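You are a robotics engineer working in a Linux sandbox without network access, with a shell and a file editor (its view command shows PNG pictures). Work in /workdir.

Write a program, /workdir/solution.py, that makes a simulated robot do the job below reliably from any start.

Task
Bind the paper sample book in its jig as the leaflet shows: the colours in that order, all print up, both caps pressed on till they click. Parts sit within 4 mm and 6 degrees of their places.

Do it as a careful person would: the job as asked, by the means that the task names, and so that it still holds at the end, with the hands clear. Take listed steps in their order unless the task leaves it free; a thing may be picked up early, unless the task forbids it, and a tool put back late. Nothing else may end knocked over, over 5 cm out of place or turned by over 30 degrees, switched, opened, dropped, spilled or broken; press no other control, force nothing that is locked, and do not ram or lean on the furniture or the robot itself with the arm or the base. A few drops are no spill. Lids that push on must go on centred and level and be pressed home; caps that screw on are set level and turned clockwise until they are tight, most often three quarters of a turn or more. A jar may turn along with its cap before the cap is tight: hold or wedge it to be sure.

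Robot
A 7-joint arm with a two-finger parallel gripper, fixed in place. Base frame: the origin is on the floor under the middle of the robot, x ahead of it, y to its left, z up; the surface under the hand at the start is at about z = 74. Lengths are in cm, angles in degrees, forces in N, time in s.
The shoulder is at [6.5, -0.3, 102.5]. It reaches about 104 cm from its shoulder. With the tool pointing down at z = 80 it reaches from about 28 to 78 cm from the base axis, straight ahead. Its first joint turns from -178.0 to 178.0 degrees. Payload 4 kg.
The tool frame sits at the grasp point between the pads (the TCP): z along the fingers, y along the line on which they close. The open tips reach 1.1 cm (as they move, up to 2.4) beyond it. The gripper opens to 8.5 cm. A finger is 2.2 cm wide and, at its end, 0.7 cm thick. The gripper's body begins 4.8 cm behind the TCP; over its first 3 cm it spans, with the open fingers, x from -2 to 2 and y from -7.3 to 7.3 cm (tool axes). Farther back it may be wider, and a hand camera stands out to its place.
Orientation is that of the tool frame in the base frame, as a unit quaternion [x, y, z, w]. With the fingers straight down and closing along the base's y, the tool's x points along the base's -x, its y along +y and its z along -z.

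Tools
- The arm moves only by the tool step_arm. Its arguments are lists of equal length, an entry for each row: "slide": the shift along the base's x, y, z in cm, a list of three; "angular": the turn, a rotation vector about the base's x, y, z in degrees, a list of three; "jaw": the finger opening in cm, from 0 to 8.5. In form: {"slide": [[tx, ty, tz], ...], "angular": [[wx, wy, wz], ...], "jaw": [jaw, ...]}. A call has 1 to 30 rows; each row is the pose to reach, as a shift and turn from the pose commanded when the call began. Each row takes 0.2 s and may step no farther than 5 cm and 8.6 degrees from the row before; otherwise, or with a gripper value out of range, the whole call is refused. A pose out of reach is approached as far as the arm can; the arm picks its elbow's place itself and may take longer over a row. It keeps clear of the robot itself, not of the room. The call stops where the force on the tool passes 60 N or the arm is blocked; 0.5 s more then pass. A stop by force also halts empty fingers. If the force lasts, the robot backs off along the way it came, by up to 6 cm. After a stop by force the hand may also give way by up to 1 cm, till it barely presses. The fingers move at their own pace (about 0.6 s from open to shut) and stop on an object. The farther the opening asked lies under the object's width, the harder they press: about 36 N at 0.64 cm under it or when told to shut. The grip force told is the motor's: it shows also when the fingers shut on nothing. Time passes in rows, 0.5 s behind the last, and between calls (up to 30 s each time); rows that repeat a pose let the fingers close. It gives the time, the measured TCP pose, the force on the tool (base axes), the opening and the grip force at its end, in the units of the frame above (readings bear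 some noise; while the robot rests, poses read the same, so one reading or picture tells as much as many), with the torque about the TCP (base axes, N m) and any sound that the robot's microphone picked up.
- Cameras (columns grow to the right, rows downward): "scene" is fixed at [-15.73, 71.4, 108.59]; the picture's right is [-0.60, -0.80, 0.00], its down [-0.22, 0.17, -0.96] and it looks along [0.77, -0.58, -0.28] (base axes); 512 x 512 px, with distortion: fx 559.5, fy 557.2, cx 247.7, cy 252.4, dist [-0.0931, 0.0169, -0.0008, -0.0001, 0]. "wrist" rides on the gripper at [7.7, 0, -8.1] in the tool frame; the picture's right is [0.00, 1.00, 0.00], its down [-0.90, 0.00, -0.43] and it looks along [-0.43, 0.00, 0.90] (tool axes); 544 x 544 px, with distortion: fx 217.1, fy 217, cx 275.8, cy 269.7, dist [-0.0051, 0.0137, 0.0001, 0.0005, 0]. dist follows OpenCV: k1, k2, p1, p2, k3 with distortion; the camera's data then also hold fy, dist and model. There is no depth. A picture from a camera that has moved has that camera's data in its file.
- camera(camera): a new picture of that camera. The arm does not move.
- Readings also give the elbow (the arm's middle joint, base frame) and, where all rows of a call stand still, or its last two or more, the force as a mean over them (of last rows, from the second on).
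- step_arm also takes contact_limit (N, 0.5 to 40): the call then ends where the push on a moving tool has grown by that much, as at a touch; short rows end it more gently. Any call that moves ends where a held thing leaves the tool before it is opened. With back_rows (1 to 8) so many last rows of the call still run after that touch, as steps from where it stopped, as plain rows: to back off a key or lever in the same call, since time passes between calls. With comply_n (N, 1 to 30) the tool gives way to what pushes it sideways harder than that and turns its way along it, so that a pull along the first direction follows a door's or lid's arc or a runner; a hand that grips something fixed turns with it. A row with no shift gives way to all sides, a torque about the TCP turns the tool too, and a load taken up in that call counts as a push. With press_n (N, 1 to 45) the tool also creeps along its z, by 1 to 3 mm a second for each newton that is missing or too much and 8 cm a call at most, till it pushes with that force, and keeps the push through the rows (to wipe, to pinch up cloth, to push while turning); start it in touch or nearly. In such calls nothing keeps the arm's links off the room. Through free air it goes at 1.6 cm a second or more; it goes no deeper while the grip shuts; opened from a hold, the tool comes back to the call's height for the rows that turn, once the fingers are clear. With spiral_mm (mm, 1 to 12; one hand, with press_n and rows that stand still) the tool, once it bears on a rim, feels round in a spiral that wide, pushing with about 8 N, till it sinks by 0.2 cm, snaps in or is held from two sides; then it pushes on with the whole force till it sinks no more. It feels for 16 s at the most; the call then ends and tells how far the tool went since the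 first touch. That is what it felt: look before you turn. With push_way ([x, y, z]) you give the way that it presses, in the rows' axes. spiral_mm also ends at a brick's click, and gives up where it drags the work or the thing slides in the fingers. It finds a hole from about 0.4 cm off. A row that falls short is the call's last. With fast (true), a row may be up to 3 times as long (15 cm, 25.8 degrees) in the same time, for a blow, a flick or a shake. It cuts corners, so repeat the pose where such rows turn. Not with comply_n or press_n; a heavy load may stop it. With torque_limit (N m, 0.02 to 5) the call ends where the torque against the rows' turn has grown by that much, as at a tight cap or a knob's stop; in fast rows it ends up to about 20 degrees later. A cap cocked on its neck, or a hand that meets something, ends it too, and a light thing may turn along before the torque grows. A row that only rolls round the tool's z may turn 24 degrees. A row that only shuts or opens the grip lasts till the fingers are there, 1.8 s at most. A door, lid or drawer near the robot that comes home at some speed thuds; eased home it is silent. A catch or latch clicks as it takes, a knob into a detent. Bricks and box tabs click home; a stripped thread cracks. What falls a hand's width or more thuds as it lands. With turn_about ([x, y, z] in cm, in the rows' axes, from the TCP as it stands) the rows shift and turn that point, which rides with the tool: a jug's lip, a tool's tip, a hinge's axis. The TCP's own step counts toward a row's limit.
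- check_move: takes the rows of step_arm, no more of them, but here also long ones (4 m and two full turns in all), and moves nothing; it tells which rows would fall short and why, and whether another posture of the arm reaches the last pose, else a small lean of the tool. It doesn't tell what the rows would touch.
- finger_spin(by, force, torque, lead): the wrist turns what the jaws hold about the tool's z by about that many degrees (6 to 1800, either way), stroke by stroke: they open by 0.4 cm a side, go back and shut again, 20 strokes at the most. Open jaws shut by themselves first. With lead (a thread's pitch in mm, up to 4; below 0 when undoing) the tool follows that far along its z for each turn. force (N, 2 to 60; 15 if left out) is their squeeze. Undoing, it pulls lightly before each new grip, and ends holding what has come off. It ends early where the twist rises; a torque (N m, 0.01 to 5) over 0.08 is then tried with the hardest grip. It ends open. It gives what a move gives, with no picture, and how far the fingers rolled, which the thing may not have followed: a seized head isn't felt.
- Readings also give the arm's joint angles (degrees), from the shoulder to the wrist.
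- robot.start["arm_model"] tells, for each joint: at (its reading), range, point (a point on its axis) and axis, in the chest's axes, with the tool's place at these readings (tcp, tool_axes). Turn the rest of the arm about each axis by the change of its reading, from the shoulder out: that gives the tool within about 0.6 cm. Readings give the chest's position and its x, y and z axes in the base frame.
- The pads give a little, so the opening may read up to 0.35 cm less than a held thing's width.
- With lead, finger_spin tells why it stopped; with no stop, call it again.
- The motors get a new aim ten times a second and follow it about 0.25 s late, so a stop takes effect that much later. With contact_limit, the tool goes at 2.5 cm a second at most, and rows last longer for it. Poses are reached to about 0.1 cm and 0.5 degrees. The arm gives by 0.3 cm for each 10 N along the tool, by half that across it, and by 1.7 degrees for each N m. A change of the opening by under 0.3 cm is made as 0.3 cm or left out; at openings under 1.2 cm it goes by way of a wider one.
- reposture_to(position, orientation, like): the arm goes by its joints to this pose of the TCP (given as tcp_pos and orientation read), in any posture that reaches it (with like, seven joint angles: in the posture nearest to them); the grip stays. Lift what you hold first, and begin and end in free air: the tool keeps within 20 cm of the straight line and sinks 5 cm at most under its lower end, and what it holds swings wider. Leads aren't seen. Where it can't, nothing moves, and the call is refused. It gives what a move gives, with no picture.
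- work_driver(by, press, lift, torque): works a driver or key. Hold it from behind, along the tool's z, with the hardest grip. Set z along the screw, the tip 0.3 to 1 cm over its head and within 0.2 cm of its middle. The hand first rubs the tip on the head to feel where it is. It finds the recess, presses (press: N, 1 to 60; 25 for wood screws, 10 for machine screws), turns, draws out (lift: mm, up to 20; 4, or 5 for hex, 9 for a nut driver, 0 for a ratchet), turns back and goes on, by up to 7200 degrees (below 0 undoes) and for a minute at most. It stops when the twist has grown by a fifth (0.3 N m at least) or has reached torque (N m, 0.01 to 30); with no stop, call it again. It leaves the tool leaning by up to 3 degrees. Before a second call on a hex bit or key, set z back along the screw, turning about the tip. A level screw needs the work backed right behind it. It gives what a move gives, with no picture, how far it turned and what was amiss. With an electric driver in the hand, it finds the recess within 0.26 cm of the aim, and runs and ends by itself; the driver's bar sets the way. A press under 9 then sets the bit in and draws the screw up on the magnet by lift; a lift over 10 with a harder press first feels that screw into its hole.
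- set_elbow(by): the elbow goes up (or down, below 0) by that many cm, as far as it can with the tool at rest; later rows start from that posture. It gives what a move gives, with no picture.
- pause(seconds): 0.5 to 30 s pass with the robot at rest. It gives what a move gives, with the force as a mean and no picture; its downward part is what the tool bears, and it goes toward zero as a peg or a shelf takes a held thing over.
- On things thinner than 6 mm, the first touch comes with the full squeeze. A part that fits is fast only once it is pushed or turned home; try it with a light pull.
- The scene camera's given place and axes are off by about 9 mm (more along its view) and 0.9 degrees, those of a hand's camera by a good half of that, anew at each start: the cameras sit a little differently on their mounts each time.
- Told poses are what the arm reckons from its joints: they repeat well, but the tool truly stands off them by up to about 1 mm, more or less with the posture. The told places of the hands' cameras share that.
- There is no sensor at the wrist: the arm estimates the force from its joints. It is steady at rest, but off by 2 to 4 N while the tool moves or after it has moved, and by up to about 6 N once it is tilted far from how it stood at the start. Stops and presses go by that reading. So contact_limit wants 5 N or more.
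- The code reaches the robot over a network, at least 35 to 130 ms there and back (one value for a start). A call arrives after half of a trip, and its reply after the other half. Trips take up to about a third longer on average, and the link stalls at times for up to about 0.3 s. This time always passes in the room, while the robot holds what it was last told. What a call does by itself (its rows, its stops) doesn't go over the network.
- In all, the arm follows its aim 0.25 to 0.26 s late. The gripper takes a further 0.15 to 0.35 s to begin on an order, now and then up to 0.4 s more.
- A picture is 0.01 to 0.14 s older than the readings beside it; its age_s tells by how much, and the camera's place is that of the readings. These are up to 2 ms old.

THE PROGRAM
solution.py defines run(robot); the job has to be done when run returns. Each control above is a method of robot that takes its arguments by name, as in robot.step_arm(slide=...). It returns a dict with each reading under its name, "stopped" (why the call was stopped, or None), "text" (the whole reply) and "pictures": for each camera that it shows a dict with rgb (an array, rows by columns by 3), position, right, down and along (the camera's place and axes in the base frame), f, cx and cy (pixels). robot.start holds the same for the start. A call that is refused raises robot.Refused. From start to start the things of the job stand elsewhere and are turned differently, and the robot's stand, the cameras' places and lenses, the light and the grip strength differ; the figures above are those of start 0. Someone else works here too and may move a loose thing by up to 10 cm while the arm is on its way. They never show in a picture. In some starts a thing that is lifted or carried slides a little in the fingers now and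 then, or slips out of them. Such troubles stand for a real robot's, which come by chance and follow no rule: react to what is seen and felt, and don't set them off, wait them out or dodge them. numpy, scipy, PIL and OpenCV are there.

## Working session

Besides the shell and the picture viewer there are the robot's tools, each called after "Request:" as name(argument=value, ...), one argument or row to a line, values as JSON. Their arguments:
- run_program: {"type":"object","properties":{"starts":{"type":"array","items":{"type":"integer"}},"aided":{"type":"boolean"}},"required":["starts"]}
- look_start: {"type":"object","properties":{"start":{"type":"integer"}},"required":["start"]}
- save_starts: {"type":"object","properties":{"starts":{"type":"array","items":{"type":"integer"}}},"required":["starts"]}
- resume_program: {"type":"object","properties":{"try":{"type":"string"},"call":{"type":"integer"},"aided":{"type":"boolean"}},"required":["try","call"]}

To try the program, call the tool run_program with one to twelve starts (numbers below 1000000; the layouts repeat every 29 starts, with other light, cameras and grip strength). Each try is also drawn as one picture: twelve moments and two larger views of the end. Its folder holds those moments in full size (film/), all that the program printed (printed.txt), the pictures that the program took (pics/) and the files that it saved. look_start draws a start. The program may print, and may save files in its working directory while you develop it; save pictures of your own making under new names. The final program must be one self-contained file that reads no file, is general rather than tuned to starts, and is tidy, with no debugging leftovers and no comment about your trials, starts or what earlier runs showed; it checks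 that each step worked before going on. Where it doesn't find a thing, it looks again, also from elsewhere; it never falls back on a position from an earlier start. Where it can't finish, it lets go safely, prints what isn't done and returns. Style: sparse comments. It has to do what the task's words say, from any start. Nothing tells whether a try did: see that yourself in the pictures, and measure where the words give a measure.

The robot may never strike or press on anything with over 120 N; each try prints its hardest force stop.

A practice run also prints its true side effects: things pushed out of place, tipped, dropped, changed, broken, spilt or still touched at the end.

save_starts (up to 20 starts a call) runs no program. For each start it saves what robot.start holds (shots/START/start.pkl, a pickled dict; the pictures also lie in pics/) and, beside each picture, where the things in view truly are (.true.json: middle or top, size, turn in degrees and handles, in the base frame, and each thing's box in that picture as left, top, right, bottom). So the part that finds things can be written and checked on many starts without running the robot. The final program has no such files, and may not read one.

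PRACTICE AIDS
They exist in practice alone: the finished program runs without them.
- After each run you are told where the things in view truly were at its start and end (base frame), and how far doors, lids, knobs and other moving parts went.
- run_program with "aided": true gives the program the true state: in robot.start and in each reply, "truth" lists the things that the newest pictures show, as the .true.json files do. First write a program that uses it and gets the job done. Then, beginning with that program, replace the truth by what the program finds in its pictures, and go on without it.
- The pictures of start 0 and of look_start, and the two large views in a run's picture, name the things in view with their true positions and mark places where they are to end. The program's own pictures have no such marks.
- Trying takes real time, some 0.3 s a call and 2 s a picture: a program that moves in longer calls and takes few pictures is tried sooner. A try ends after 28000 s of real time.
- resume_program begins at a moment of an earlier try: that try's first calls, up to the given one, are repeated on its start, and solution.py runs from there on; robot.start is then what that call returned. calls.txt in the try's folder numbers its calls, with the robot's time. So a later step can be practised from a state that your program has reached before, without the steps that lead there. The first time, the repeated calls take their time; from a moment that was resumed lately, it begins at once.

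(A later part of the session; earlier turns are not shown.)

```bash
cd /workdir && cat src/h_job.py
```

```text
def tilt_for(held):
    """The tool's tilt that stands the held part's z axis upright."""
    axis = held[1][:, 2]
    return np.degrees(np.arctan2(axis[0], -axis[2]))


def raised(pose, by):
    return pose[0] + by * UP, pose[1]


def rings(*radii):
    """Level offsets to try one after another, the nearest first."""
    return [np.zeros(3)] + [r * heading(yaw) for n, r in enumerate(radii) for yaw in range(0, 360, 60 // (n + 1))]


class Binder:
    def __init__(self, robot):
        self.arm = Arm(robot)
        self.bench = Bench(self.arm)
        self.part = self.held = self.taken_at = None

    # Handling that all parts share. held is the pose of the part in the tool frame.

    def choose(self, part, options, usable=None):
        """The cheapest of the (cost, tool pose) options that is clear and in reach, and the opening for it."""
        ways = [(penalty, margin, opening, hand_points(opening, part.width)) for penalty, margin, opening in
                ((0, 0.5, part.openings[0]), (1, 0.3, part.openings[1]), (3, 0.1, part.openings[1]))]
        options = [(cost + way[0], tool, way) for cost, tool in options
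                   if np.linalg.norm(self.arm.wrist(*tool)) < REACH + 0.5 for way in ways]
        for _, tool, (_, margin, opening, hand) in sorted(options, key=lambda option: option[0]):
            if (self.bench.free(tool, hand, margin, but=part) and self.arm.reaches(*tool) and self.arm.reaches(*raised(tool, 1.5))
                    and (usable is None or usable(compose(inverse(tool), part.pose)))):
                return tool, opening
        return None

    def pick(self, part, plan):
        """Takes the part as plan() says, looking at it again on the way down."""
        arm, bench = self.arm, self.bench
        for _ in range(3):
            choice, before = plan(), part.pose
            if not choice:
                raise Trouble(f'there is no way to grip the {part.name}')
            grip = compose(inverse(before), choice[0])
            arm.travel(*raised(choice[0], 7), bench.safe_z, jaw=choice[1])
            self.confirm(part, [arm.look()], (6, 3, 1.5))
            if gap(before[0], part.pose[0]) < 0.4:
                break
        arm.move(*raised(compose(part.pose, grip), 2.5 + 1.5 * isinstance(part, Post)))
        self.confirm(part, [arm.look()], (3, 1.5))
        tool = compose(part.pose, grip)
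        arm.move(at_height(tool[0], arm.p[2]), tool[1])
        arm.touch(tool[0][2], pace=0.5, force=8)
        if arm.pose[0][2] > tool[0][2] + 0.25:
            bench.obstacles += [(Plate(0.5, 0.5, 0), (spot(arm.pose, 0, y, tip_reach(arm.opening)), np.eye(3)))
                                for y in (-arm.opening / 2 - 0.35, arm.opening / 2 + 0.35)]
            raise Trouble(f'something is in the way of the fingers at the {part.name}')
        arm.grip(part.squeeze)
        if abs(arm.opening - part.width) > 0.4:
            arm.grip(choice[1])
            raise Trouble(f'the fingers missed the {part.name}')
        self.part, self.held, self.taken_at = part, compose(inverse(arm.pose), part.pose), part.pose
        self.held[0][1], part.in_hand = 0, True
        arm.rise(arm.p[2] + 2, pace=1)
        self.watch_held()

    def confirm(self, part, views, spans):
        pose, share = part.fit(views, part.pose, part.sway, spans)
        print('confirm', part.name, pose[0], pose[0] - part.pose[0], turn_of(pose[1] @ part.pose[1].T), round(share, 2))
        if share < part.least_share:
            raise Trouble(f'the {part.name} is not where it was')
        part.pose = pose

    def watch_held(self, view=None):
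        """Measures how the part sits in the fingers. Returns how far it has shifted there."""
        part, view = self.part, view or self.arm.look()
        if abs(self.arm.opening - part.width) > 0.4:
            raise Trouble('it slipped out of the fingers')
        pivot = spot(view.tool, z=tip_reach(part.width) - 0.7), view.tool[1]
        local = compose(inverse(pivot), compose(view.tool, self.held))

        def refit(x, z, pitch):
            start = compose(pivot, compose((np.array([x, 0, z]), turn([0, pitch, 0])), local))
            return part.fit([view], start, part.play, (4, 3, 2, 1.5, 1.5), frame=pivot)

        pose, share = refit(0, 0, 0)
        if share < 0.8:
            best = max((refit(*slide) for slide in part.slides), key=lambda found: found[1])
            print('  searched', round(share, 2), round(best[1], 2))
            pose, share = best if best[1] > share + 0.08 else (pose, share)
        held = compose(inverse(view.tool), pose)
        shift = np.linalg.norm(held[0] - self.held[0]) + 0.1 * np.linalg.norm(turn_of(held[1] @ self.held[1].T))
        print('held', part.name, held[0], held[0] - self.held[0], turn_of(held[1] @ self.held[1].T), round(share, 2))
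        if share > 0.45:
            self.held = held
        return shift

    def tool_for(self, pose):
        return compose(pose, inverse(self.held))

    def upright_at(self, point, yaw):
        """The tool pose that stands the held part upright with its origin at the point."""
        return grip_at(point, tool_axes(yaw, tilt_for(self.held)), self.held[0])

    def stances(self, held, point):
        """(cost, tool pose) for the yaws at which the hand may stand a part upright at the point."""
        if not -36 < tilt_for(held) < 62:
            return []
        azimuth = self.arm.azimuth(point)
        tools = [(swing, grip_at(point, tool_axes(azimuth + swing, tilt_for(held)), held[0])) for swing in range(-165, 181, 15)]
        return [(abs(swing) / 120, tool) for swing, tool in tools if np.linalg.norm(self.arm.wrist(*raised(tool, 3))) < REACH]

    def let_go(self):
        part, self.part = self.part, None
        part.pose, part.in_hand = compose(self.arm.pose, self.held), False

    def release(self, opening):
        self.let_go()
        self.arm.grip(opening)
        self.arm.rise(self.arm.p[2] + 3, pace=1)

    def push_down(self, point, yaws, part, lowest):
        """Brings the shut fingertips down on the point, at one of the yaws, until they meet something."""
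        tools = [(abs(wrap(yaw - self.arm.azimuth(point))) / 120 + tilt / 5, grip_at(point, tool_axes(yaw, tilt), pad_middle(tilt, 0, 0)))
                 for yaw in yaws for tilt in (0, 10, 20)]
        tools = [option for option in tools if self.arm.reaches(*raised(option[1], 1.5))]
        if not tools:
            raise Trouble(f'there is no way to press on the {part.name}')
        tool = min(tools, key=lambda option: option[0])[1]
        self.arm.travel(*raised(tool, 1.0), self.bench.safe_z + 0.6, jaw=0)
        self.arm.touch(tool[0][2] + lowest - point[2], pace=0.3, force=10)
        return point[2] + self.arm.pose[0][2] - tool[0][2]

    # Posts

    def post_stance(self, post, held, number):
        bench = self.bench
        line = yaw_of(bench.socket(0) - bench.socket(1))
        return self.choose(post, [(cost + 20 * (abs(np.cos(np.radians(tool_yaw(tool[1]) - line))) > 0.75), tool)
                                  for cost, tool in self.stances(held, bench.socket(number) - SOCKET_DEPTH * UP)])

    def set_post(self, post):
        arm, bench, number = self.arm, self.bench, self.bench.posts.index(post)
        self.pick(post, lambda: self.choose(post, post.grips(arm.azimuth(post.pose[0])),
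                                            lambda held: self.post_stance(post, held, number)))
        choice = self.post_stance(post, self.held, number)
        if not choice:
            raise Trouble('there is no way to stand the post in its socket')
        yaw, opening = tool_yaw(choice[0][1]), choice[1]
        beside = min((spot(bench.jig, HOLE_X + x, HOLES[number, 1] + y) for x, y in ((-2, 0), (2, 0))), key=lambda p: p @ heading(yaw))
        arm.travel(*self.upright_at(beside + 2 * UP, yaw), self.upright_at((bench.tip_z + 0.8) * UP, yaw)[0][2])
        view = arm.look()
        self.watch_held(view)
        self.track_jig(view)
        arm.move(*self.upright_at(at_height(beside, bench.jig[0][2] + 1.5), yaw))
        if not arm.touch(arm.p[2] - 2.5):
            raise Trouble('the post does not meet the jig')
        print('foot at', compose(arm.pose, self.held)[0], 'jig', bench.jig[0])
        self.held[0][:] += (bench.jig[0][2] - compose(arm.pose, self.held)[0][2]) * arm.pose[1][2]
        arm.rise(arm.p[2] + 0.25)
        view = arm.look()
        self.watch_held(view)
        self.track_jig(view)
        for offset in rings(0.09, 0.18):
            tool = self.upright_at(bench.socket(number) + offset + 0.25 * UP, yaw)
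            arm.rise(tool[0][2])
            arm.settle(*tool, self.held[0])
            arm.touch(tool[0][2] - SOCKET_DEPTH - 0.7, pace=0.15)
            print('insert', offset, arm.pose[0][2] - tool[0][2] + 0.25)
            if arm.pose[0][2] < tool[0][2] - SOCKET_DEPTH - 0.05:
                break
        else:
            raise Trouble('the post does not go into its socket')
        self.release(opening)
        post.pose = bench.socket(number) - SOCKET_DEPTH * UP, np.eye(3)
        self.confirm(post, [arm.look()], (3, 1.5))
        post.fitted = True

    def track_jig(self, view):
        bench = self.bench
        pose, share = fit_plate([view], JIG, bench.jig, (0.3, 0.3, 1e-3, 1e-2, 1e-2, 1), (4, 2, 1.5), holes=not bench.leaves[0].fitted)
        print('jig', pose[0], pose[0] - bench.jig[0], turn_of(pose[1] @ bench.jig[1].T), round(share, 2))
        if share > 0.3:
            bench.jig = pose

    def track_tips(self, view, radius=0.35):
        """Measures where the posts' tips are. Tells which of them showed."""
        found = [find_tip(view, tip, radius) for tip in self.bench.tips]
        for post, tip in zip(self.bench.posts, found):
            if tip is not None:
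                post.pose = tip - POST_LENGTH * UP, np.eye(3)
        return [tip is not None for tip in found]

    # Leaves

    def over_posts(self, leaf, z):
        """The leaf's pose with its holes over the tips and its underside at z."""
        tips = self.bench.tips
        R = turn([0, 0, yaw_of(tips[0] - tips[1]) - 90])
        return at_height(tips.mean(0) - HOLE_X * R[:, 0], z + leaf.plate.height), R

    def can_thread(self, leaf, held):
        tools = [compose(self.over_posts(leaf, z), inverse(held)) for z in (self.bench.tip_z + 1.5, self.bench.book_z)]
        return all(self.arm.reaches(*tool, spare=0.3) for tool in tools)

    def lay_leaf(self, leaf):
        def plan():
            return self.choose(leaf, leaf.grips((0,), (0, 12, 24)), lambda held: self.can_thread(leaf, held))

        if not plan():
            self.pick(leaf, lambda: self.choose(leaf, leaf.grips((180, 0), (15, 30, 40, 48, 55, 62)), lambda held: self.parking(leaf, held)))
            self.park_leaf(leaf)
        self.pick(leaf, plan)
        self.thread(leaf)
        self.seat(leaf)

    def parking(self, leaf, held):
        """A tool pose that lays the held leaf on a free pair of rails near the robot."""
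        bench = self.bench
        outline = on_plate(held, np.linspace(-7, 7, 15), np.linspace(-4.4, 4.4, 9)) - leaf.plate.height * held[1][:, 2]
        options = []
        for p, R in bench.slots:
            for cost, pose in enumerate(((p, R), reversed_pose((p, R)))):
                tool = compose(raised(pose, leaf.plate.height), inverse(held))
                if gap(p, self.arm.kinematics.shoulder) < REACH - 4 and bench.free(raised(tool, 0.15), outline, 0.2, but=leaf):
                    options.append((cost + gap(p, bench.jig[0]) / 20, raised(tool, 0.1)))
        return self.choose(leaf, options)

    def park_leaf(self, leaf):
        choice = self.parking(leaf, self.held)
        if not choice:
            raise Trouble(f'there is no place to lay the {leaf.name} leaf down')
        pose = compose(choice[0], self.held)
        self.arm.travel(*self.tool_for(raised(pose, 2)), self.bench.safe_z)
        self.watch_held()
        self.arm.move(*self.tool_for(raised(pose, 1)))
        self.arm.touch(self.arm.p[2] - 1.6)
        self.release(choice[1])
        leaf.pose = raised(pose, -0.1)

    def thread(self, leaf):
        """Brings the held leaf over the posts and down to the book."""
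        arm, bench = self.arm, self.bench
        entered = bench.tip_z - leaf.plate.height - 0.1

        def lower(z, offset, **options):
            now = spot(compose(arm.pose, self.held), HOLE_X)[2] - leaf.plate.height
            p, R = self.tool_for(self.over_posts(leaf, now))
            arm.settle(p + offset, R, spot(self.held, HOLE_X))
            arm.touch(arm.p[2] + z - now, **options)
            print('lower', z, offset, arm.pose[0][2] - (p[2] + z - now))
            return arm.pose[0][2] < p[2] + z - now + 0.15

        for attempt, offset in enumerate([np.zeros(3)] + rings(0.1)):
            pose = self.over_posts(leaf, bench.tip_z + 1.5)
            tool = self.tool_for((spot(pose, -2.4), pose[1]))
            if attempt:
                arm.rise(tool[0][2], pace=1)
                arm.move(arm.drawn_in(*tool), tool[1])
            else:
                arm.travel(*tool, bench.safe_z)
            view = arm.look()
            self.watch_held(view)
            self.track_jig(view)
            if not all(self.track_tips(view)):
                raise Trouble('the posts are not where they were')
            arm.move(*self.tool_for(self.over_posts(leaf, bench.tip_z + 1.0)))
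            arm.move(*self.tool_for(self.over_posts(leaf, bench.tip_z + 0.3)))
            through = lower(entered, offset, pace=0.15)
            view = arm.look()
            self.watch_held(view)
            underside = spot(compose(arm.pose, self.held), HOLE_X)[2] - leaf.plate.height
            if through and underside < entered + 0.25:
                self.track_tips(view, 0.2)
                break
        else:
            raise Trouble(f'the {leaf.name} leaf does not go over the posts')
        overhang = underside - min(spot(arm.pose, x, 0, tip_reach(leaf.width))[2] for x in (-1.1, 1.1))
        for offset in rings(0.08):
            if lower(bench.book_z + max(overhang, 0) + 0.05, offset, pace=0.5, force=8):
                break
        self.release(leaf.openings[0])

    def hang(self, leaf):
        """How far above its place the leaf's holes are on the posts, or None if it is not on them."""
        arm, bench = self.arm, self.bench
        flat = self.over_posts(leaf, bench.book_z)
        view, fits = arm.look(), []
        for lift in np.arange(0, bench.tip_z - bench.book_z, 0.6):
            for pitch in {0, min(np.degrees(lift / 12.3), 12)}:
                R = flat[1] @ turn([0, -pitch, 0])
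                fits.append(leaf.fit([view], (spot(flat, HOLE_X, 0, lift) - HOLE_X * R[:, 0], R), (0.1, 0.1, 0.3, 1, 3, 2), (3, 1.5)))
        pose, share = max(fits, key=lambda found: found[1] + 0.1 * (found is fits[0]))
        print('hang', leaf.name, np.round([f[1] for f in fits], 2), spot(pose, HOLE_X) - spot(flat, HOLE_X), turn_of(pose[1] @ flat[1].T))
        return spot(pose, HOLE_X)[2] - flat[0][2] if share > 0.64 else None

    def seat(self, leaf):
        """Makes sure that the leaf lies flat on the book, and pushes it down where it hangs on the posts."""
        arm, bench = self.arm, self.bench
        leaf.pose = self.over_posts(leaf, bench.book_z)
        arm.rise(bench.safe_z)
        lift = self.hang(leaf)
        if lift is None:
            raise Trouble(f'the {leaf.name} leaf is not on the posts')
        if lift > 0.3:
            yaw, top = yaw_of(leaf.pose[1][:, 0]), leaf.pose[0][2]
            reached = self.push_down(at_height(spot(leaf.pose, HOLE_X - 1.8), bench.tip_z), (yaw, yaw + 180), leaf, top - 0.5)
            print('pushed', reached - top)
            arm.rise(bench.safe_z, pace=1)
            if reached > top + 0.3:
                raise Trouble(f'the {leaf.name} leaf does not go down the posts')
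        leaf.fitted = True

    # Caps

    def cap_stance(self, cap, held, number):
        post = self.bench.posts[number]
        options = self.stances(held, at_height(post.pose[0], self.bench.tip_z + 0.05))
        pose, post.pose = post.pose, None
        choice = self.choose(cap, options)
        post.pose = pose
        return choice

    def cap_parking(self, cap, held):
        """A tool pose that turns the held cap a quarter towards upright, just over free tray between two rails."""
        bench, tilt = self.bench, tilt_for(held)
        tilts = [t for t in ((tilt,) if cap.pose[1][2, 2] > -0.6 else (wrap(tilt + 90), wrap(tilt - 90))) if -37 < t < 62]
        options = []
        for t in tilts:
            for p, R in bench.slots:
                for yaw in yaw_of(R[:, 0]) + np.arange(0, 360, 45):
                    tool = grip_at(at_height(p, bench.tray_z), tool_axes(yaw, t), held[0])
                    corner = min(spot(tool, x, 0, tip_reach(cap.width))[2] for x in (-1.1, 1.1))
                    tool = raised(tool, max(bench.tray_z - corner, CAP_RADIUS - 0.2) + 0.1)
                    cost = abs(gap(p, self.arm.kinematics.shoulder) - 55) / 10 + abs(wrap(yaw - self.arm.azimuth(p))) / 90
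                    options.append((cost, tool))
        return self.choose(cap, options)

    def turn_cap(self, cap):
        arm, bench = self.arm, self.bench
        self.pick(cap, lambda: self.choose(cap, cap.grips(arm.azimuth(cap.pose[0]), (55, -35, 60, -30)),
                                           lambda held: self.cap_parking(cap, held)))
        choice = self.cap_parking(cap, self.held)
        if not choice:
            raise Trouble('there is no place to set the cap down')
        arm.travel(*raised(choice[0], 1.5), bench.safe_z + 1)
        arm.touch(choice[0][0][2] - 0.4)
        self.release(choice[1])
        bench.locate(cap)

    def fit_cap(self, cap):
        arm, bench, number = self.arm, self.bench, self.bench.caps.index(cap)
        for _ in range(4):
            if not cap.upright:
                self.turn_cap(cap)
        self.pick(cap, lambda: self.choose(cap, cap.grips(arm.azimuth(cap.pose[0]), (0, 12, 24, 36, 48)),
                                           lambda held: self.cap_stance(cap, held, number)))
        choice = self.cap_stance(cap, self.held, number)
        if not choice:
            raise Trouble('there is no way to bring the cap to its post')
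        yaw, opening = tool_yaw(choice[0][1]), choice[1]
        arm.travel(*self.upright_at(bench.tips[number] + 1.6 * UP - 1.2 * heading(yaw), yaw), bench.safe_z + 1)
        view = arm.look()
        self.watch_held(view)
        (tip, _), share = fit_pose([view], stub_outline, (bench.tips[number] - 0.2 * UP, np.eye(3)),
                                   (0.15, 0.15, 1e-3, 1e-2, 1e-2, 1e-2), (4, 2, 1.5), channel=brass_channel)
        print('stub', tip - bench.tips[number], share)
        if share < 0.5:
            raise Trouble('the post is not where it was')
        tip = at_height(tip, bench.tip_z)
        arm.move(*self.upright_at(tip + 1.4 * UP, yaw))
        arm.settle(*self.upright_at(tip + (CAP_HEIGHT / 2 + 0.3) * UP, yaw), self.held[0])
        arm.clicked = False
        arm.touch(arm.p[2] - 1.2, pace=0.15)
        print('cap z', compose(arm.pose, self.held)[0][2] - bench.tip_z)
        self.watch_held()
        for force in (12, 18, 25):
            if not arm.clicked:
                arm.touch(arm.p[2] - 2.5, pace=0.15, force=force)
                arm.move()
                print('cap z', compose(arm.pose, self.held)[0][2] - bench.tip_z)
        self.watch_held()
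        self.release(opening)
        cap.pose = at_height(tip, bench.book_z + CAP_HEIGHT / 2 + 0.1), np.eye(3)
        self.confirm(cap, [arm.look()], (4, 2, 1.5))
        top = self.push_down(tip + 1.2 * UP, range(0, 360, 30), cap, bench.tip_z)
        print('cap top', top - bench.tip_z, arm.clicked)
        for force in (25, 40):
            if not arm.clicked:
                arm.touch(arm.p[2] - 3.5, pace=0.15, force=force)
                arm.move()
        arm.rise(bench.safe_z + 1, pace=1)
        if not arm.clicked:
            raise Trouble('the cap does not click')
        cap.fitted = True

    # The job

    def see_to(self, part, step):
        for attempt in range(ATTEMPTS):
            try:
                if not part.sure:
                    self.bench.locate(part)
                return step(part)
            except Trouble as trouble:
                say(f'{part.name}: {trouble}')
                part.sure = False
                self.recover()
        raise Trouble(f'gave up on the {part.name}')

    def recover(self):
        """Puts back what the fingers still hold and takes the hand out of the way."""
        arm, part = self.arm, self.part
        if part and abs(arm.opening - part.width) < 0.4:
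            tool = self.tool_for(self.taken_at)
            arm.travel(*raised(tool, 2), self.bench.safe_z + 8 * isinstance(part, Post))
            arm.touch(tool[0][2] - 0.3)
            self.release(part.openings[1])
        elif part:
            self.let_go()
        arm.look()
        arm.rise(self.bench.safe_z + 3)

    def bind(self):
        bench = self.bench
        bench.survey()
        bench.locate_jig()
        for parts, step in ((bench.posts, self.set_post), (bench.leaves, self.lay_leaf), (bench.caps, self.fit_cap)):
            for part in parts:
                if not part.fitted:
                    self.see_to(part, step)
                print('=== done', part.name)
        self.arm.rise(bench.safe_z + 8)
```

```bash
cd /workdir && cat src/f_parts.py src/g_bench.py
```

```text
def hand_points(opening, shut):
    """Points all over the hand and its camera, in the tool frame, from the one opening to the other."""
    finger = ((0, 0), (0.35, 0), (0.7, 0), (0, 0.8), (0.85, 0.8), (0, 1.6), (1.0, 1.6), (1.3, 2.6), (1.8, 3.6), (2.6, 4.6))
    points = [(x, side * (width / 2 + out), tip_reach(width) - back) for width in (opening, shut) for side in (-1, 1)
              for x in np.linspace(-1.1, 1.1, 4) for out, back in finger]
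    points += [(x, y, -4.8) for x in (-2, 0, 2) for y in np.linspace(-7.3, 7.3, 15)]
    points += [(*(4.6 * heading(a))[:2], -z) for a in range(0, 360, 20) for z in range(9, 34, 2)]
    points += [(x, y, z) for x in (5, 7, 9.3) for y in np.linspace(-6, 6, 11) for z in (-7.5, -10.5)]
    return np.array(points)


def pad_middle(tilt, depth, opening):
    """Where the fingers bear on a thing, in the tool frame, if their lowest corner is depth under that."""
    sin, cos = abs(np.sin(np.radians(tilt))) + 1e-9, np.cos(np.radians(tilt))
    across = min(depth / sin, 2.2)
    back = (2 * depth - across * sin) / cos / 2
    return np.array([np.sign(tilt) * (across / 2 - 1.1), 0, tip_reach(opening) - back])


def grip_at(point, R, local):
    return point - R @ local, R


class Part:
    """A thing to be handled. pose is where it was last seen; sure is whether it should still be there."""
    channel = staticmethod(brass_channel)
    squeeze, least_share = 0.0, 0.5

    def __init__(self, name, pose=None):
        self.name, self.pose = name, pose
        self.sure = self.in_hand = self.fitted = False

    def fit(self, views, pose, sigma, spans, **options):
        return fit_pose(views, self.outline, pose, sigma, spans, channel=self.channel, **options)


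class Leaf(Part):
    channel = None
    width, squeeze, openings = PAD.width, PAD.width - 0.8, (7.2, 6.5)
    sway, play, least_share = (0.5, 0.5, 0.15, 1, 0.6, 4), (0.5, 0.2, 0.3, 1, 4, 1), 0.68
    slides = [(x, z, pitch) for x in np.linspace(-1.2, 1.2, 7) for z in (0, 0.5) for pitch in (-12, -6, 0, 6, 12)]

    def __init__(self, name):
        super().__init__(name)
        self.plate = BOARD if name in ('grey', 'black') else PAD

    def outline(self, pose, view):
        return plate_outline(self.plate, pose, view)

    def boxes(self):
        return [(self.plate, self.pose)]

    def grips(self, yaws, tilts):
        """(cost, tool pose) for grips across the width; at yaw 0 the camera is over the holes."""
        deepest = self.plate.height + 0.4
        for yaw in yaws:
            for tilt in tilts:
                for depth in deepest + np.array([0.2] * (tilt > 25) + [0, -0.18, -0.33, -0.46, -0.58]):
                    for x in np.linspace(-3.5, 3.5, 15):
                        cost = abs(tilt) / 12 + abs(x) / 2 + 6 * (deepest - depth)
                        yield cost, grip_at(spot(self.pose, x), self.pose[1] @ tool_axes(yaw, tilt), pad_middle(tilt, depth, self.width))


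class Post(Part):
    width, openings = 2 * POST_RADIUS, (2.6, 1.8)
    sway, play = (0.15, 0.15, 0.03, 0.5, 0.5, 1e-2), (0.05, 0.1, 0.03, 0.5, 2, 1e-2)
    slides = [(0, 0, pitch) for pitch in range(-20, 21, 2)]

    @property
    def standing(self):
        return self.pose[1][2, 2] > 0.9

    def outline(self, pose, view):
        return post_outline(pose, view, sunk=pose[1][2, 2] > 0.9 and not self.in_hand)

    def boxes(self):
        return [(Plate(0.7, 0.7, 0), (spot(self.pose, z=z) + 0.3 * UP, np.eye(3))) for z in np.linspace(0, POST_LENGTH - 0.3, 8)]

    def grips(self, azimuth):
        if self.standing:
            point = spot(self.pose, z=POST_LENGTH - 1.5)
            for swing in range(-135, 136, 15):
                for tilt in (0, 12, 24, 36):
                    yield abs(swing) / 60 + tilt / 12, grip_at(point, tool_axes(azimuth + swing, tilt), pad_middle(tilt, 1.4, self.width))
            return
        for tilt in (55, 62, 69):
            for z in (4.0, 3.0, 5.0, 6.0):
                for depth in (0.38, 0.28, 0.18):
                    R = tool_axes(yaw_of(-self.pose[1][:, 2]), tilt)
                    yield abs(tilt - 62) / 10 + abs(z - 4) / 3 - 8 * depth, grip_at(spot(self.pose, z=z), R, pad_middle(tilt, depth, self.width))


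class Cap(Part):
    width, openings = 2 * CAP_RADIUS, (3.2, 2.4)
    sway, play = (0.2, 0.2, 0.02, 1, 1, 1e-2), (0.1, 0.1, 0.02, 0.1, 1, 1e-2)
    slides = [(x, z, pitch) for x in (-0.4, 0, 0.4) for z in (-0.2, 0, 0.25, 0.5) for pitch in (-12, 0, 12)]

    @property
    def upright(self):
        return self.pose[1][2, 2] > 0.8

    def outline(self, pose, view):
        return cap_outline(pose, view)

    def boxes(self):
        return [(Plate(1.6, 1.6, 0), (self.pose[0] + 0.7 * UP, np.eye(3)))]

    def grips(self, azimuth, tilts):
        axis = self.pose[1][:, 2]
        lying = abs(axis[2]) < 0.6
        for yaw in (yaw_of(axis), yaw_of(-axis)) if lying else azimuth + np.arange(-165, 181, 15):
            for tilt in tilts:
                R = tool_axes(yaw, tilt)
                for depth in (0.6, 0.45) if lying else (0.42, 0.3):
                    for x in (0, 0.35, -0.35, 0.6, -0.6) if tilt == 0 else (0,):
                        cost = abs(wrap(yaw - azimuth)) / 120 + abs(tilt - tilts[0]) / 15 + 2 * abs(x) - 4 * depth
                        yield cost, grip_at(self.pose[0], R, pad_middle(tilt, depth, self.width) + [x, 0, 0])


class Bench:
    """What is known about the things on the bench, and the looking that finds it out."""

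    def __init__(self, arm):
        self.arm = arm
        self.floor = BENCH_Z
        self.tray = self.jig = None
        self.leaves = [Leaf(name) for name in LEAVES]
        self.posts = [Post('first post'), Post('second post')]
        self.caps = [Cap('first cap'), Cap('second cap')]
        self.slots, self.holders, self.obstacles = [], [], []

    @property
    def tray_z(self):
        return self.floor + TRAY.height

    @property
    def book_z(self):
        return self.jig[0][2] + sum(leaf.plate.height for leaf in self.leaves if leaf.fitted)

    @property
    def tip_z(self):
        return self.tray_z + JIG.height - SOCKET_DEPTH + POST_LENGTH

    @property
    def safe_z(self):
        """The height of the TCP at which the fingers pass over everything."""
        return self.tip_z + 4.2

    @property
    def tips(self):
        return np.array([at_height(post.pose[0], self.tip_z) for post in self.posts])

    def socket(self, number):
        return spot(self.jig, *HOLES[number])

    def boxes(self, but=None):
        """Everything that stands in the hand's way, as boxes."""
        boxes = [(Plate(400, 400, 1), (self.floor * UP, np.eye(3)))] + self.obstacles
        if self.tray:
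            leaflet = spot(self.tray, 0, 36 * np.sign(self.tray[0] @ self.tray[1][:, 1]), 27)
            boxes += [(TRAY, self.tray), (Plate(TRAY.length, 20, 27), (leaflet, self.tray[1]))]
            boxes += [(RAIL, (spot(slot, x), slot[1])) for slot in self.slots for x in (-RAIL_X, RAIL_X)]
            boxes += [(HOLDER, (at_height(p, self.tray_z + HOLDER.height), self.tray[1])) for p in self.holders]
        if self.jig:
            boxes.append((JIG, self.jig))
        for part in self.leaves + self.posts + self.caps:
            if part.pose and part is not but:
                boxes += part.boxes()
        return boxes

    def free(self, tool, points, margin, but=None):
        """Whether points of the tool frame keep above the boxes, these widened by margin."""
        points = tool[0] + points @ tool[1].T
        points = points[points[:, 2] < self.floor + 30]
        for plate, (p, R) in self.boxes(but):
            x, y, z = ((points - p) @ R).T
            if np.any((np.abs(x) < plate.length / 2 + margin) & (np.abs(y) < plate.width / 2 + margin) & (z < 0.04)):
                return False
        return True

    def ground(self, p):
        return self.tray_z if covers(TRAY, self.tray, p) else self.floor

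    def view_of(self, target, distance, swing=0.0, slant=0.0):
        """A picture of the target, slant degrees off the vertical and swung round from the robot's side."""
        arm, hand = self.arm, hand_points(8.5, 8.5)
        options = [(more, less, farther) for more in (0, 10, -10, 20, -20, 30) for less in (1, 0.7, 0.4, 0) for farther in (0, 3, 7, 14)]
        for more, less, farther in sorted(options, key=lambda o: abs(o[0]) / 15 + 3 * (1 - o[1]) + o[2] / 4):
            yaw = arm.azimuth(target) + less * swing
            camera = target - (distance + farther) * tool_axes(yaw, slant + more)[:, 2]
            p, R = grip_at(camera, tool_axes(yaw, slant + more + 10), CAMERA_AT)
            if self.free((p - 1.5 * UP, R), hand, 1.5) and arm.reaches(p, R, spare=0.5):
                arm.travel(p, R, self.safe_z, jaw=8.5)
                return arm.look()
        raise Trouble('there is no place to look from')

    def views_of(self, target, distance):
        return [self.view_of(target, distance, swing, slant) for swing, slant in ((-70, 28), (0, 5), (70, 28))]

    def sweep(self, radius=46, height=40, azimuths=(65, 45, 25, 5, -15)):
        views = []
        for azimuth in azimuths:
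            camera = at_height(self.arm.kinematics.shoulder + radius * heading(azimuth), self.floor + height)
            self.arm.travel(*grip_at(camera, tool_axes(azimuth, 26), CAMERA_AT), self.safe_z, jaw=8.5)
            views.append(self.arm.look())
        return views

    def leaves_in(self, view):
        rails = self.tray_z + RAIL.height
        ahead = view.p + 1.2 * (view.p[2] - rails) * at_height(view.R[:, 2] + 0.25 * view.tool[1][:, 0], 0)
        return find_leaves(view, at_height(ahead, rails), min(1.1 * (view.p[2] - rails) + 4, 42))

    def survey(self):
        overview = self.sweep()
        views = overview + self.calibrate_camera(overview)
        self.place_leaves(views)
        if not all(leaf.sure for leaf in self.leaves):
            overview += self.sweep(56, 32, (-8, 8, 24, 40, 56))
            views += overview[5:]
            self.place_leaves(views)
        self.place_tray()
        jigs = agreed([pose for pose in (find_jig(view, self.tray[0] + JIG.height * UP, 26) for view in views) if pose])
        self.jig = jigs[0] if jigs else None
        posts, caps = list(self.posts), list(self.caps)
        for p in self.brass_in(overview, self.tray[0], 56):
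            if posts and has_shaft(views, at_height(p, self.tray_z)):
                posts.pop(0).pose = at_height(p, self.tray_z), np.eye(3)
                self.holders.append(p)
            elif caps:
                caps.pop(0).pose = at_height(p, self.ground(p) + CAP_HEIGHT / 2), np.eye(3)

    def calibrate_camera(self, overview):
        """Looks at the nearest leaves from all round and corrects the camera's data. Returns those views."""
        sightings, views = [self.leaves_in(view) for view in overview], []
        groups = [agreed([found[name] for found in sightings if name in found]) for name in LEAVES]
        places = [poses[0][0] for poses in groups if len(poses) > 1]
        if not places:
            raise Trouble('no leaves are in sight')
        centre = min(places, key=lambda p: sum(min(gap(p, other), 20) for other in places) + 2 * abs(gap(p, UP) - 56))
        for distance, swing, slant in ((22, -145, -10), (24, -90, 25), (34, -60, -5), (22, -70, -30), (22, 0, -30),
                                       (22, 0, 25), (22, 70, -10), (24, 90, 25), (22, 145, -10), (34, 145, -5)):
            views.append(self.view_of(centre, distance, swing, slant))
            sightings.append(self.leaves_in(views[-1]))
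        self.arm.lens, rails = calibrate(overview + views, sightings)
        self.floor = rails - RAIL.height - TRAY.height
        return views

    def place_leaves(self, views):
        sightings = [self.leaves_in(view) for view in views]
        for leaf in self.leaves:
            poses = agreed([found[leaf.name] for found in sightings if leaf.name in found])
            if len(poses) > 1:
                showing = [view for view, found in zip(views, sightings) if any(found.get(leaf.name) is pose for pose in poses)]
                middle = min(poses, key=lambda a: sum(gap(a[0], b[0]) for b in poses))
                leaf.pose, leaf.sure = leaf.fit(showing, middle, LEVEL, (3, 1.5))[0], True

    def place_tray(self):
        """The leaves' slots fill the tray from end to end and from side to side."""
        self.slots = [(leaf.pose[0] - leaf.plate.height * UP, leaf.pose[1]) for leaf in self.leaves if leaf.pose]
        R = min((R for _, R in self.slots), key=lambda R: sum(angle_between(R[:, 0], other[:, 0]) for _, other in self.slots))
        local = np.array([p for p, _ in self.slots]) @ R
        self.tray = at_height(R @ (local.min(0) + local.max(0)) / 2, self.tray_z), R

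    def brass_in(self, views, centre, radius):
        """Small brass things on and about the tray, apart from the leaves and the jig."""
        taken = [(leaf.plate, leaf.pose) for leaf in self.leaves if leaf.pose] + ([(JIG, self.jig)] if self.jig else [])
        return [p for _, p in brass_spots(views, centre, radius, (self.floor + 0.7, self.tray_z + 0.6))
                if covers(Plate(TRAY.length + 12, TRAY.width, 0), self.tray, p, 8)
                and not any(covers(plate, pose, p, 0.4) for plate, pose in taken)]

    def locate_jig(self):
        """Measures the empty jig from close by, after a search if it is not where it was."""
        for _ in range(3):
            if self.jig:
                views = self.views_of(spot(self.jig, 3), 21)
                pose, share = fit_plate(views, JIG, self.jig, (0.5, 0.5, 0.05, 1e-2, 1e-2, 4), (6, 3, 1.5))
                if share > 0.45:
                    self.jig = pose
                    return
            views = self.views_of(self.tray[0], 36)
            jigs = agreed([pose for pose in (find_jig(view, self.tray[0] + JIG.height * UP, 32) for view in views) if pose])
            self.jig = jigs[0] if jigs else None
        raise Trouble('the jig is not to be found')

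    def locate(self, part):
        """Finds a part and measures how it lies: first where it was last, then all over the bench."""
        measure = {Leaf: self.measure_leaf, Post: self.measure_post, Cap: self.measure_cap}[type(part)]
        last = part.pose[0] if part.pose else self.tray[0]
        part.pose, part.sure = None, False
        for place in self.places_for(part, at_height(last, self.tray_z + 0.6)):
            part.pose = measure(part, place)
            if part.pose:
                part.sure = True
                return
        raise Trouble(f'the {part.name} is not to be found')

    def places_for(self, part, last):
        yield last
        if isinstance(part, Leaf):
            for view in self.sweep() + self.sweep(56, 32, (-8, 8, 24, 40, 56)):
                pose = self.leaves_in(view).get(part.name)
                if pose:
                    yield pose[0]
            return
        others = [other.pose[0] for other in self.posts + self.caps if other.pose and other.sure]
        for views, centre, radius in ((lambda: self.views_of(last, 27), last, 18), (self.sweep, self.tray[0], 56)):
            spots = [p for p in self.brass_in(views(), centre, radius) if all(gap(p, other) > 1.5 for other in others)]
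            yield from spots[:4]

    def measure_leaf(self, leaf, place):
        views, best, best_share = self.views_of(place, 30), None, 0.5
        for view in views:
            for z in (self.tray_z, self.tray_z + 1.4, self.book_z):
                pose = find_leaves(view, at_height(place, z), 22).get(leaf.name)
                if pose:
                    pose, share = leaf.fit(views, pose, (1, 1, 1.5, 10, 10, 5), (8, 5, 3, 1.5))
                    if share > best_share:
                        best, best_share = pose, share
        return best

    def measure_post(self, post, place):
        views = self.views_of(place + 2 * UP, 22)
        others = [other.pose[0] for other in self.posts + self.caps if other.pose and other.sure]
        fits = []
        for head in [p for p in self.brass_in(views, place, 9) if all(gap(p, other) > 1.2 for other in others)][:4]:
            for z in {self.ground(head), self.jig[0][2] - SOCKET_DEPTH if covers(JIG, self.jig, head) else self.ground(head)}:
                fits.append(post.fit(views, (at_height(head, z), np.eye(3)), (0.3, 0.3, 0.03, 1, 1, 1e-2), (5, 3, 2, 1.5)))
            for z in self.ground(head) + np.array([HEAD_RADIUS, 1.5, 2.2, 3.0]):
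                axis = unit(shaft_from(views, at_height(head, z)) - 0.07 * UP)
                pose = at_height(head, z) - 0.3 * axis, frame_along(axis)
                fits.append(post.fit(views, pose, (0.5, 0.5, 0.5, 8, 8, 1e-2), (8, 5, 3, 2, 1.5)))
        pose, share = max(fits, key=lambda found: found[1], default=(None, 0))
        print('post shares', np.round([f[1] for f in fits], 2), pose and pose[0], pose and pose[1][:, 2])
        return pose if share > 0.5 else None

    def measure_cap(self, cap, place):
        views = self.views_of(place, 15)
        spots = [p for p in self.brass_in(views, place, 6) if all(gap(p, o.pose[0]) > 1.2 for o in self.caps if o.pose and o.sure)]
        if not spots:
            return None
        centre = min(spots, key=lambda p: gap(p, place))
        axes = [UP, -UP] + [heading(yaw) for yaw in range(0, 360, 30)]
        fits = [cap.fit(views, (centre, frame_along(axis)), (0.4, 0.4, 0.4, 6, 6, 1e-2), (5, 3, 2, 1.5, 1.5)) for axis in axes]
        (centre, R), share = max(fits, key=lambda found: found[1])
        print('cap shares', np.round([f[1] for f in fits], 2), centre, R[:, 2])
        if share < 0.62:
            return None
        lying = abs(R[2, 2]) < 0.7
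        axis = unit(at_height(R[:, 2], 0)) if lying else UP
        resting = self.ground(centre) + (CAP_RADIUS if lying else CAP_HEIGHT / 2)
        flat = abs(centre[2] - resting) < 0.4
        pose = (at_height(centre, resting), frame_along(axis)) if flat else (centre, R)
        darkness = [self.bore_darkness(views, pose, end) if lying or end * pose[1][2, 2] > 0 else 0.15 for end in (1, -1)]
        if darkness[0] > darkness[1]:
            pose = pose[0], pose[1] @ turn([180, 0, 0])
        frame = pose[0], np.eye(3)
        pose, share = cap.fit(views, pose, (0.2, 0.2, 0.02, 0.3, 0.3, 6) if flat else (0.2, 0.2, 0.2, 6, 6, 6), (3, 2, 1.5, 1.5), frame=frame)
        print('bore', darkness, flat, pose[0], pose[1][:, 2], share)
        return pose

    def bore_darkness(self, views, pose, end):
        """How much darker than its rim the middle of a cap's end is. Adds a view where none shows it aslant."""
        centre, facing = spot(pose, z=end * CAP_HEIGHT / 2), end * pose[1][:, 2]

        def aslant(view):
            return 15 < angle_between(view.p - centre, facing) < 64

        swing = wrap(yaw_of(facing) - self.arm.azimuth(centre)) if abs(facing[2]) < 0.7 else 0
        if not any(map(aslant, views)):
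            views.append(self.view_of(centre, 16, *((swing, 45) if abs(swing) < 100 else (wrap(swing + 180), -45))))
        return np.mean([bore_contrast(view, centre, pose[1]) for view in filter(aslant, views)] or [0.1])
```

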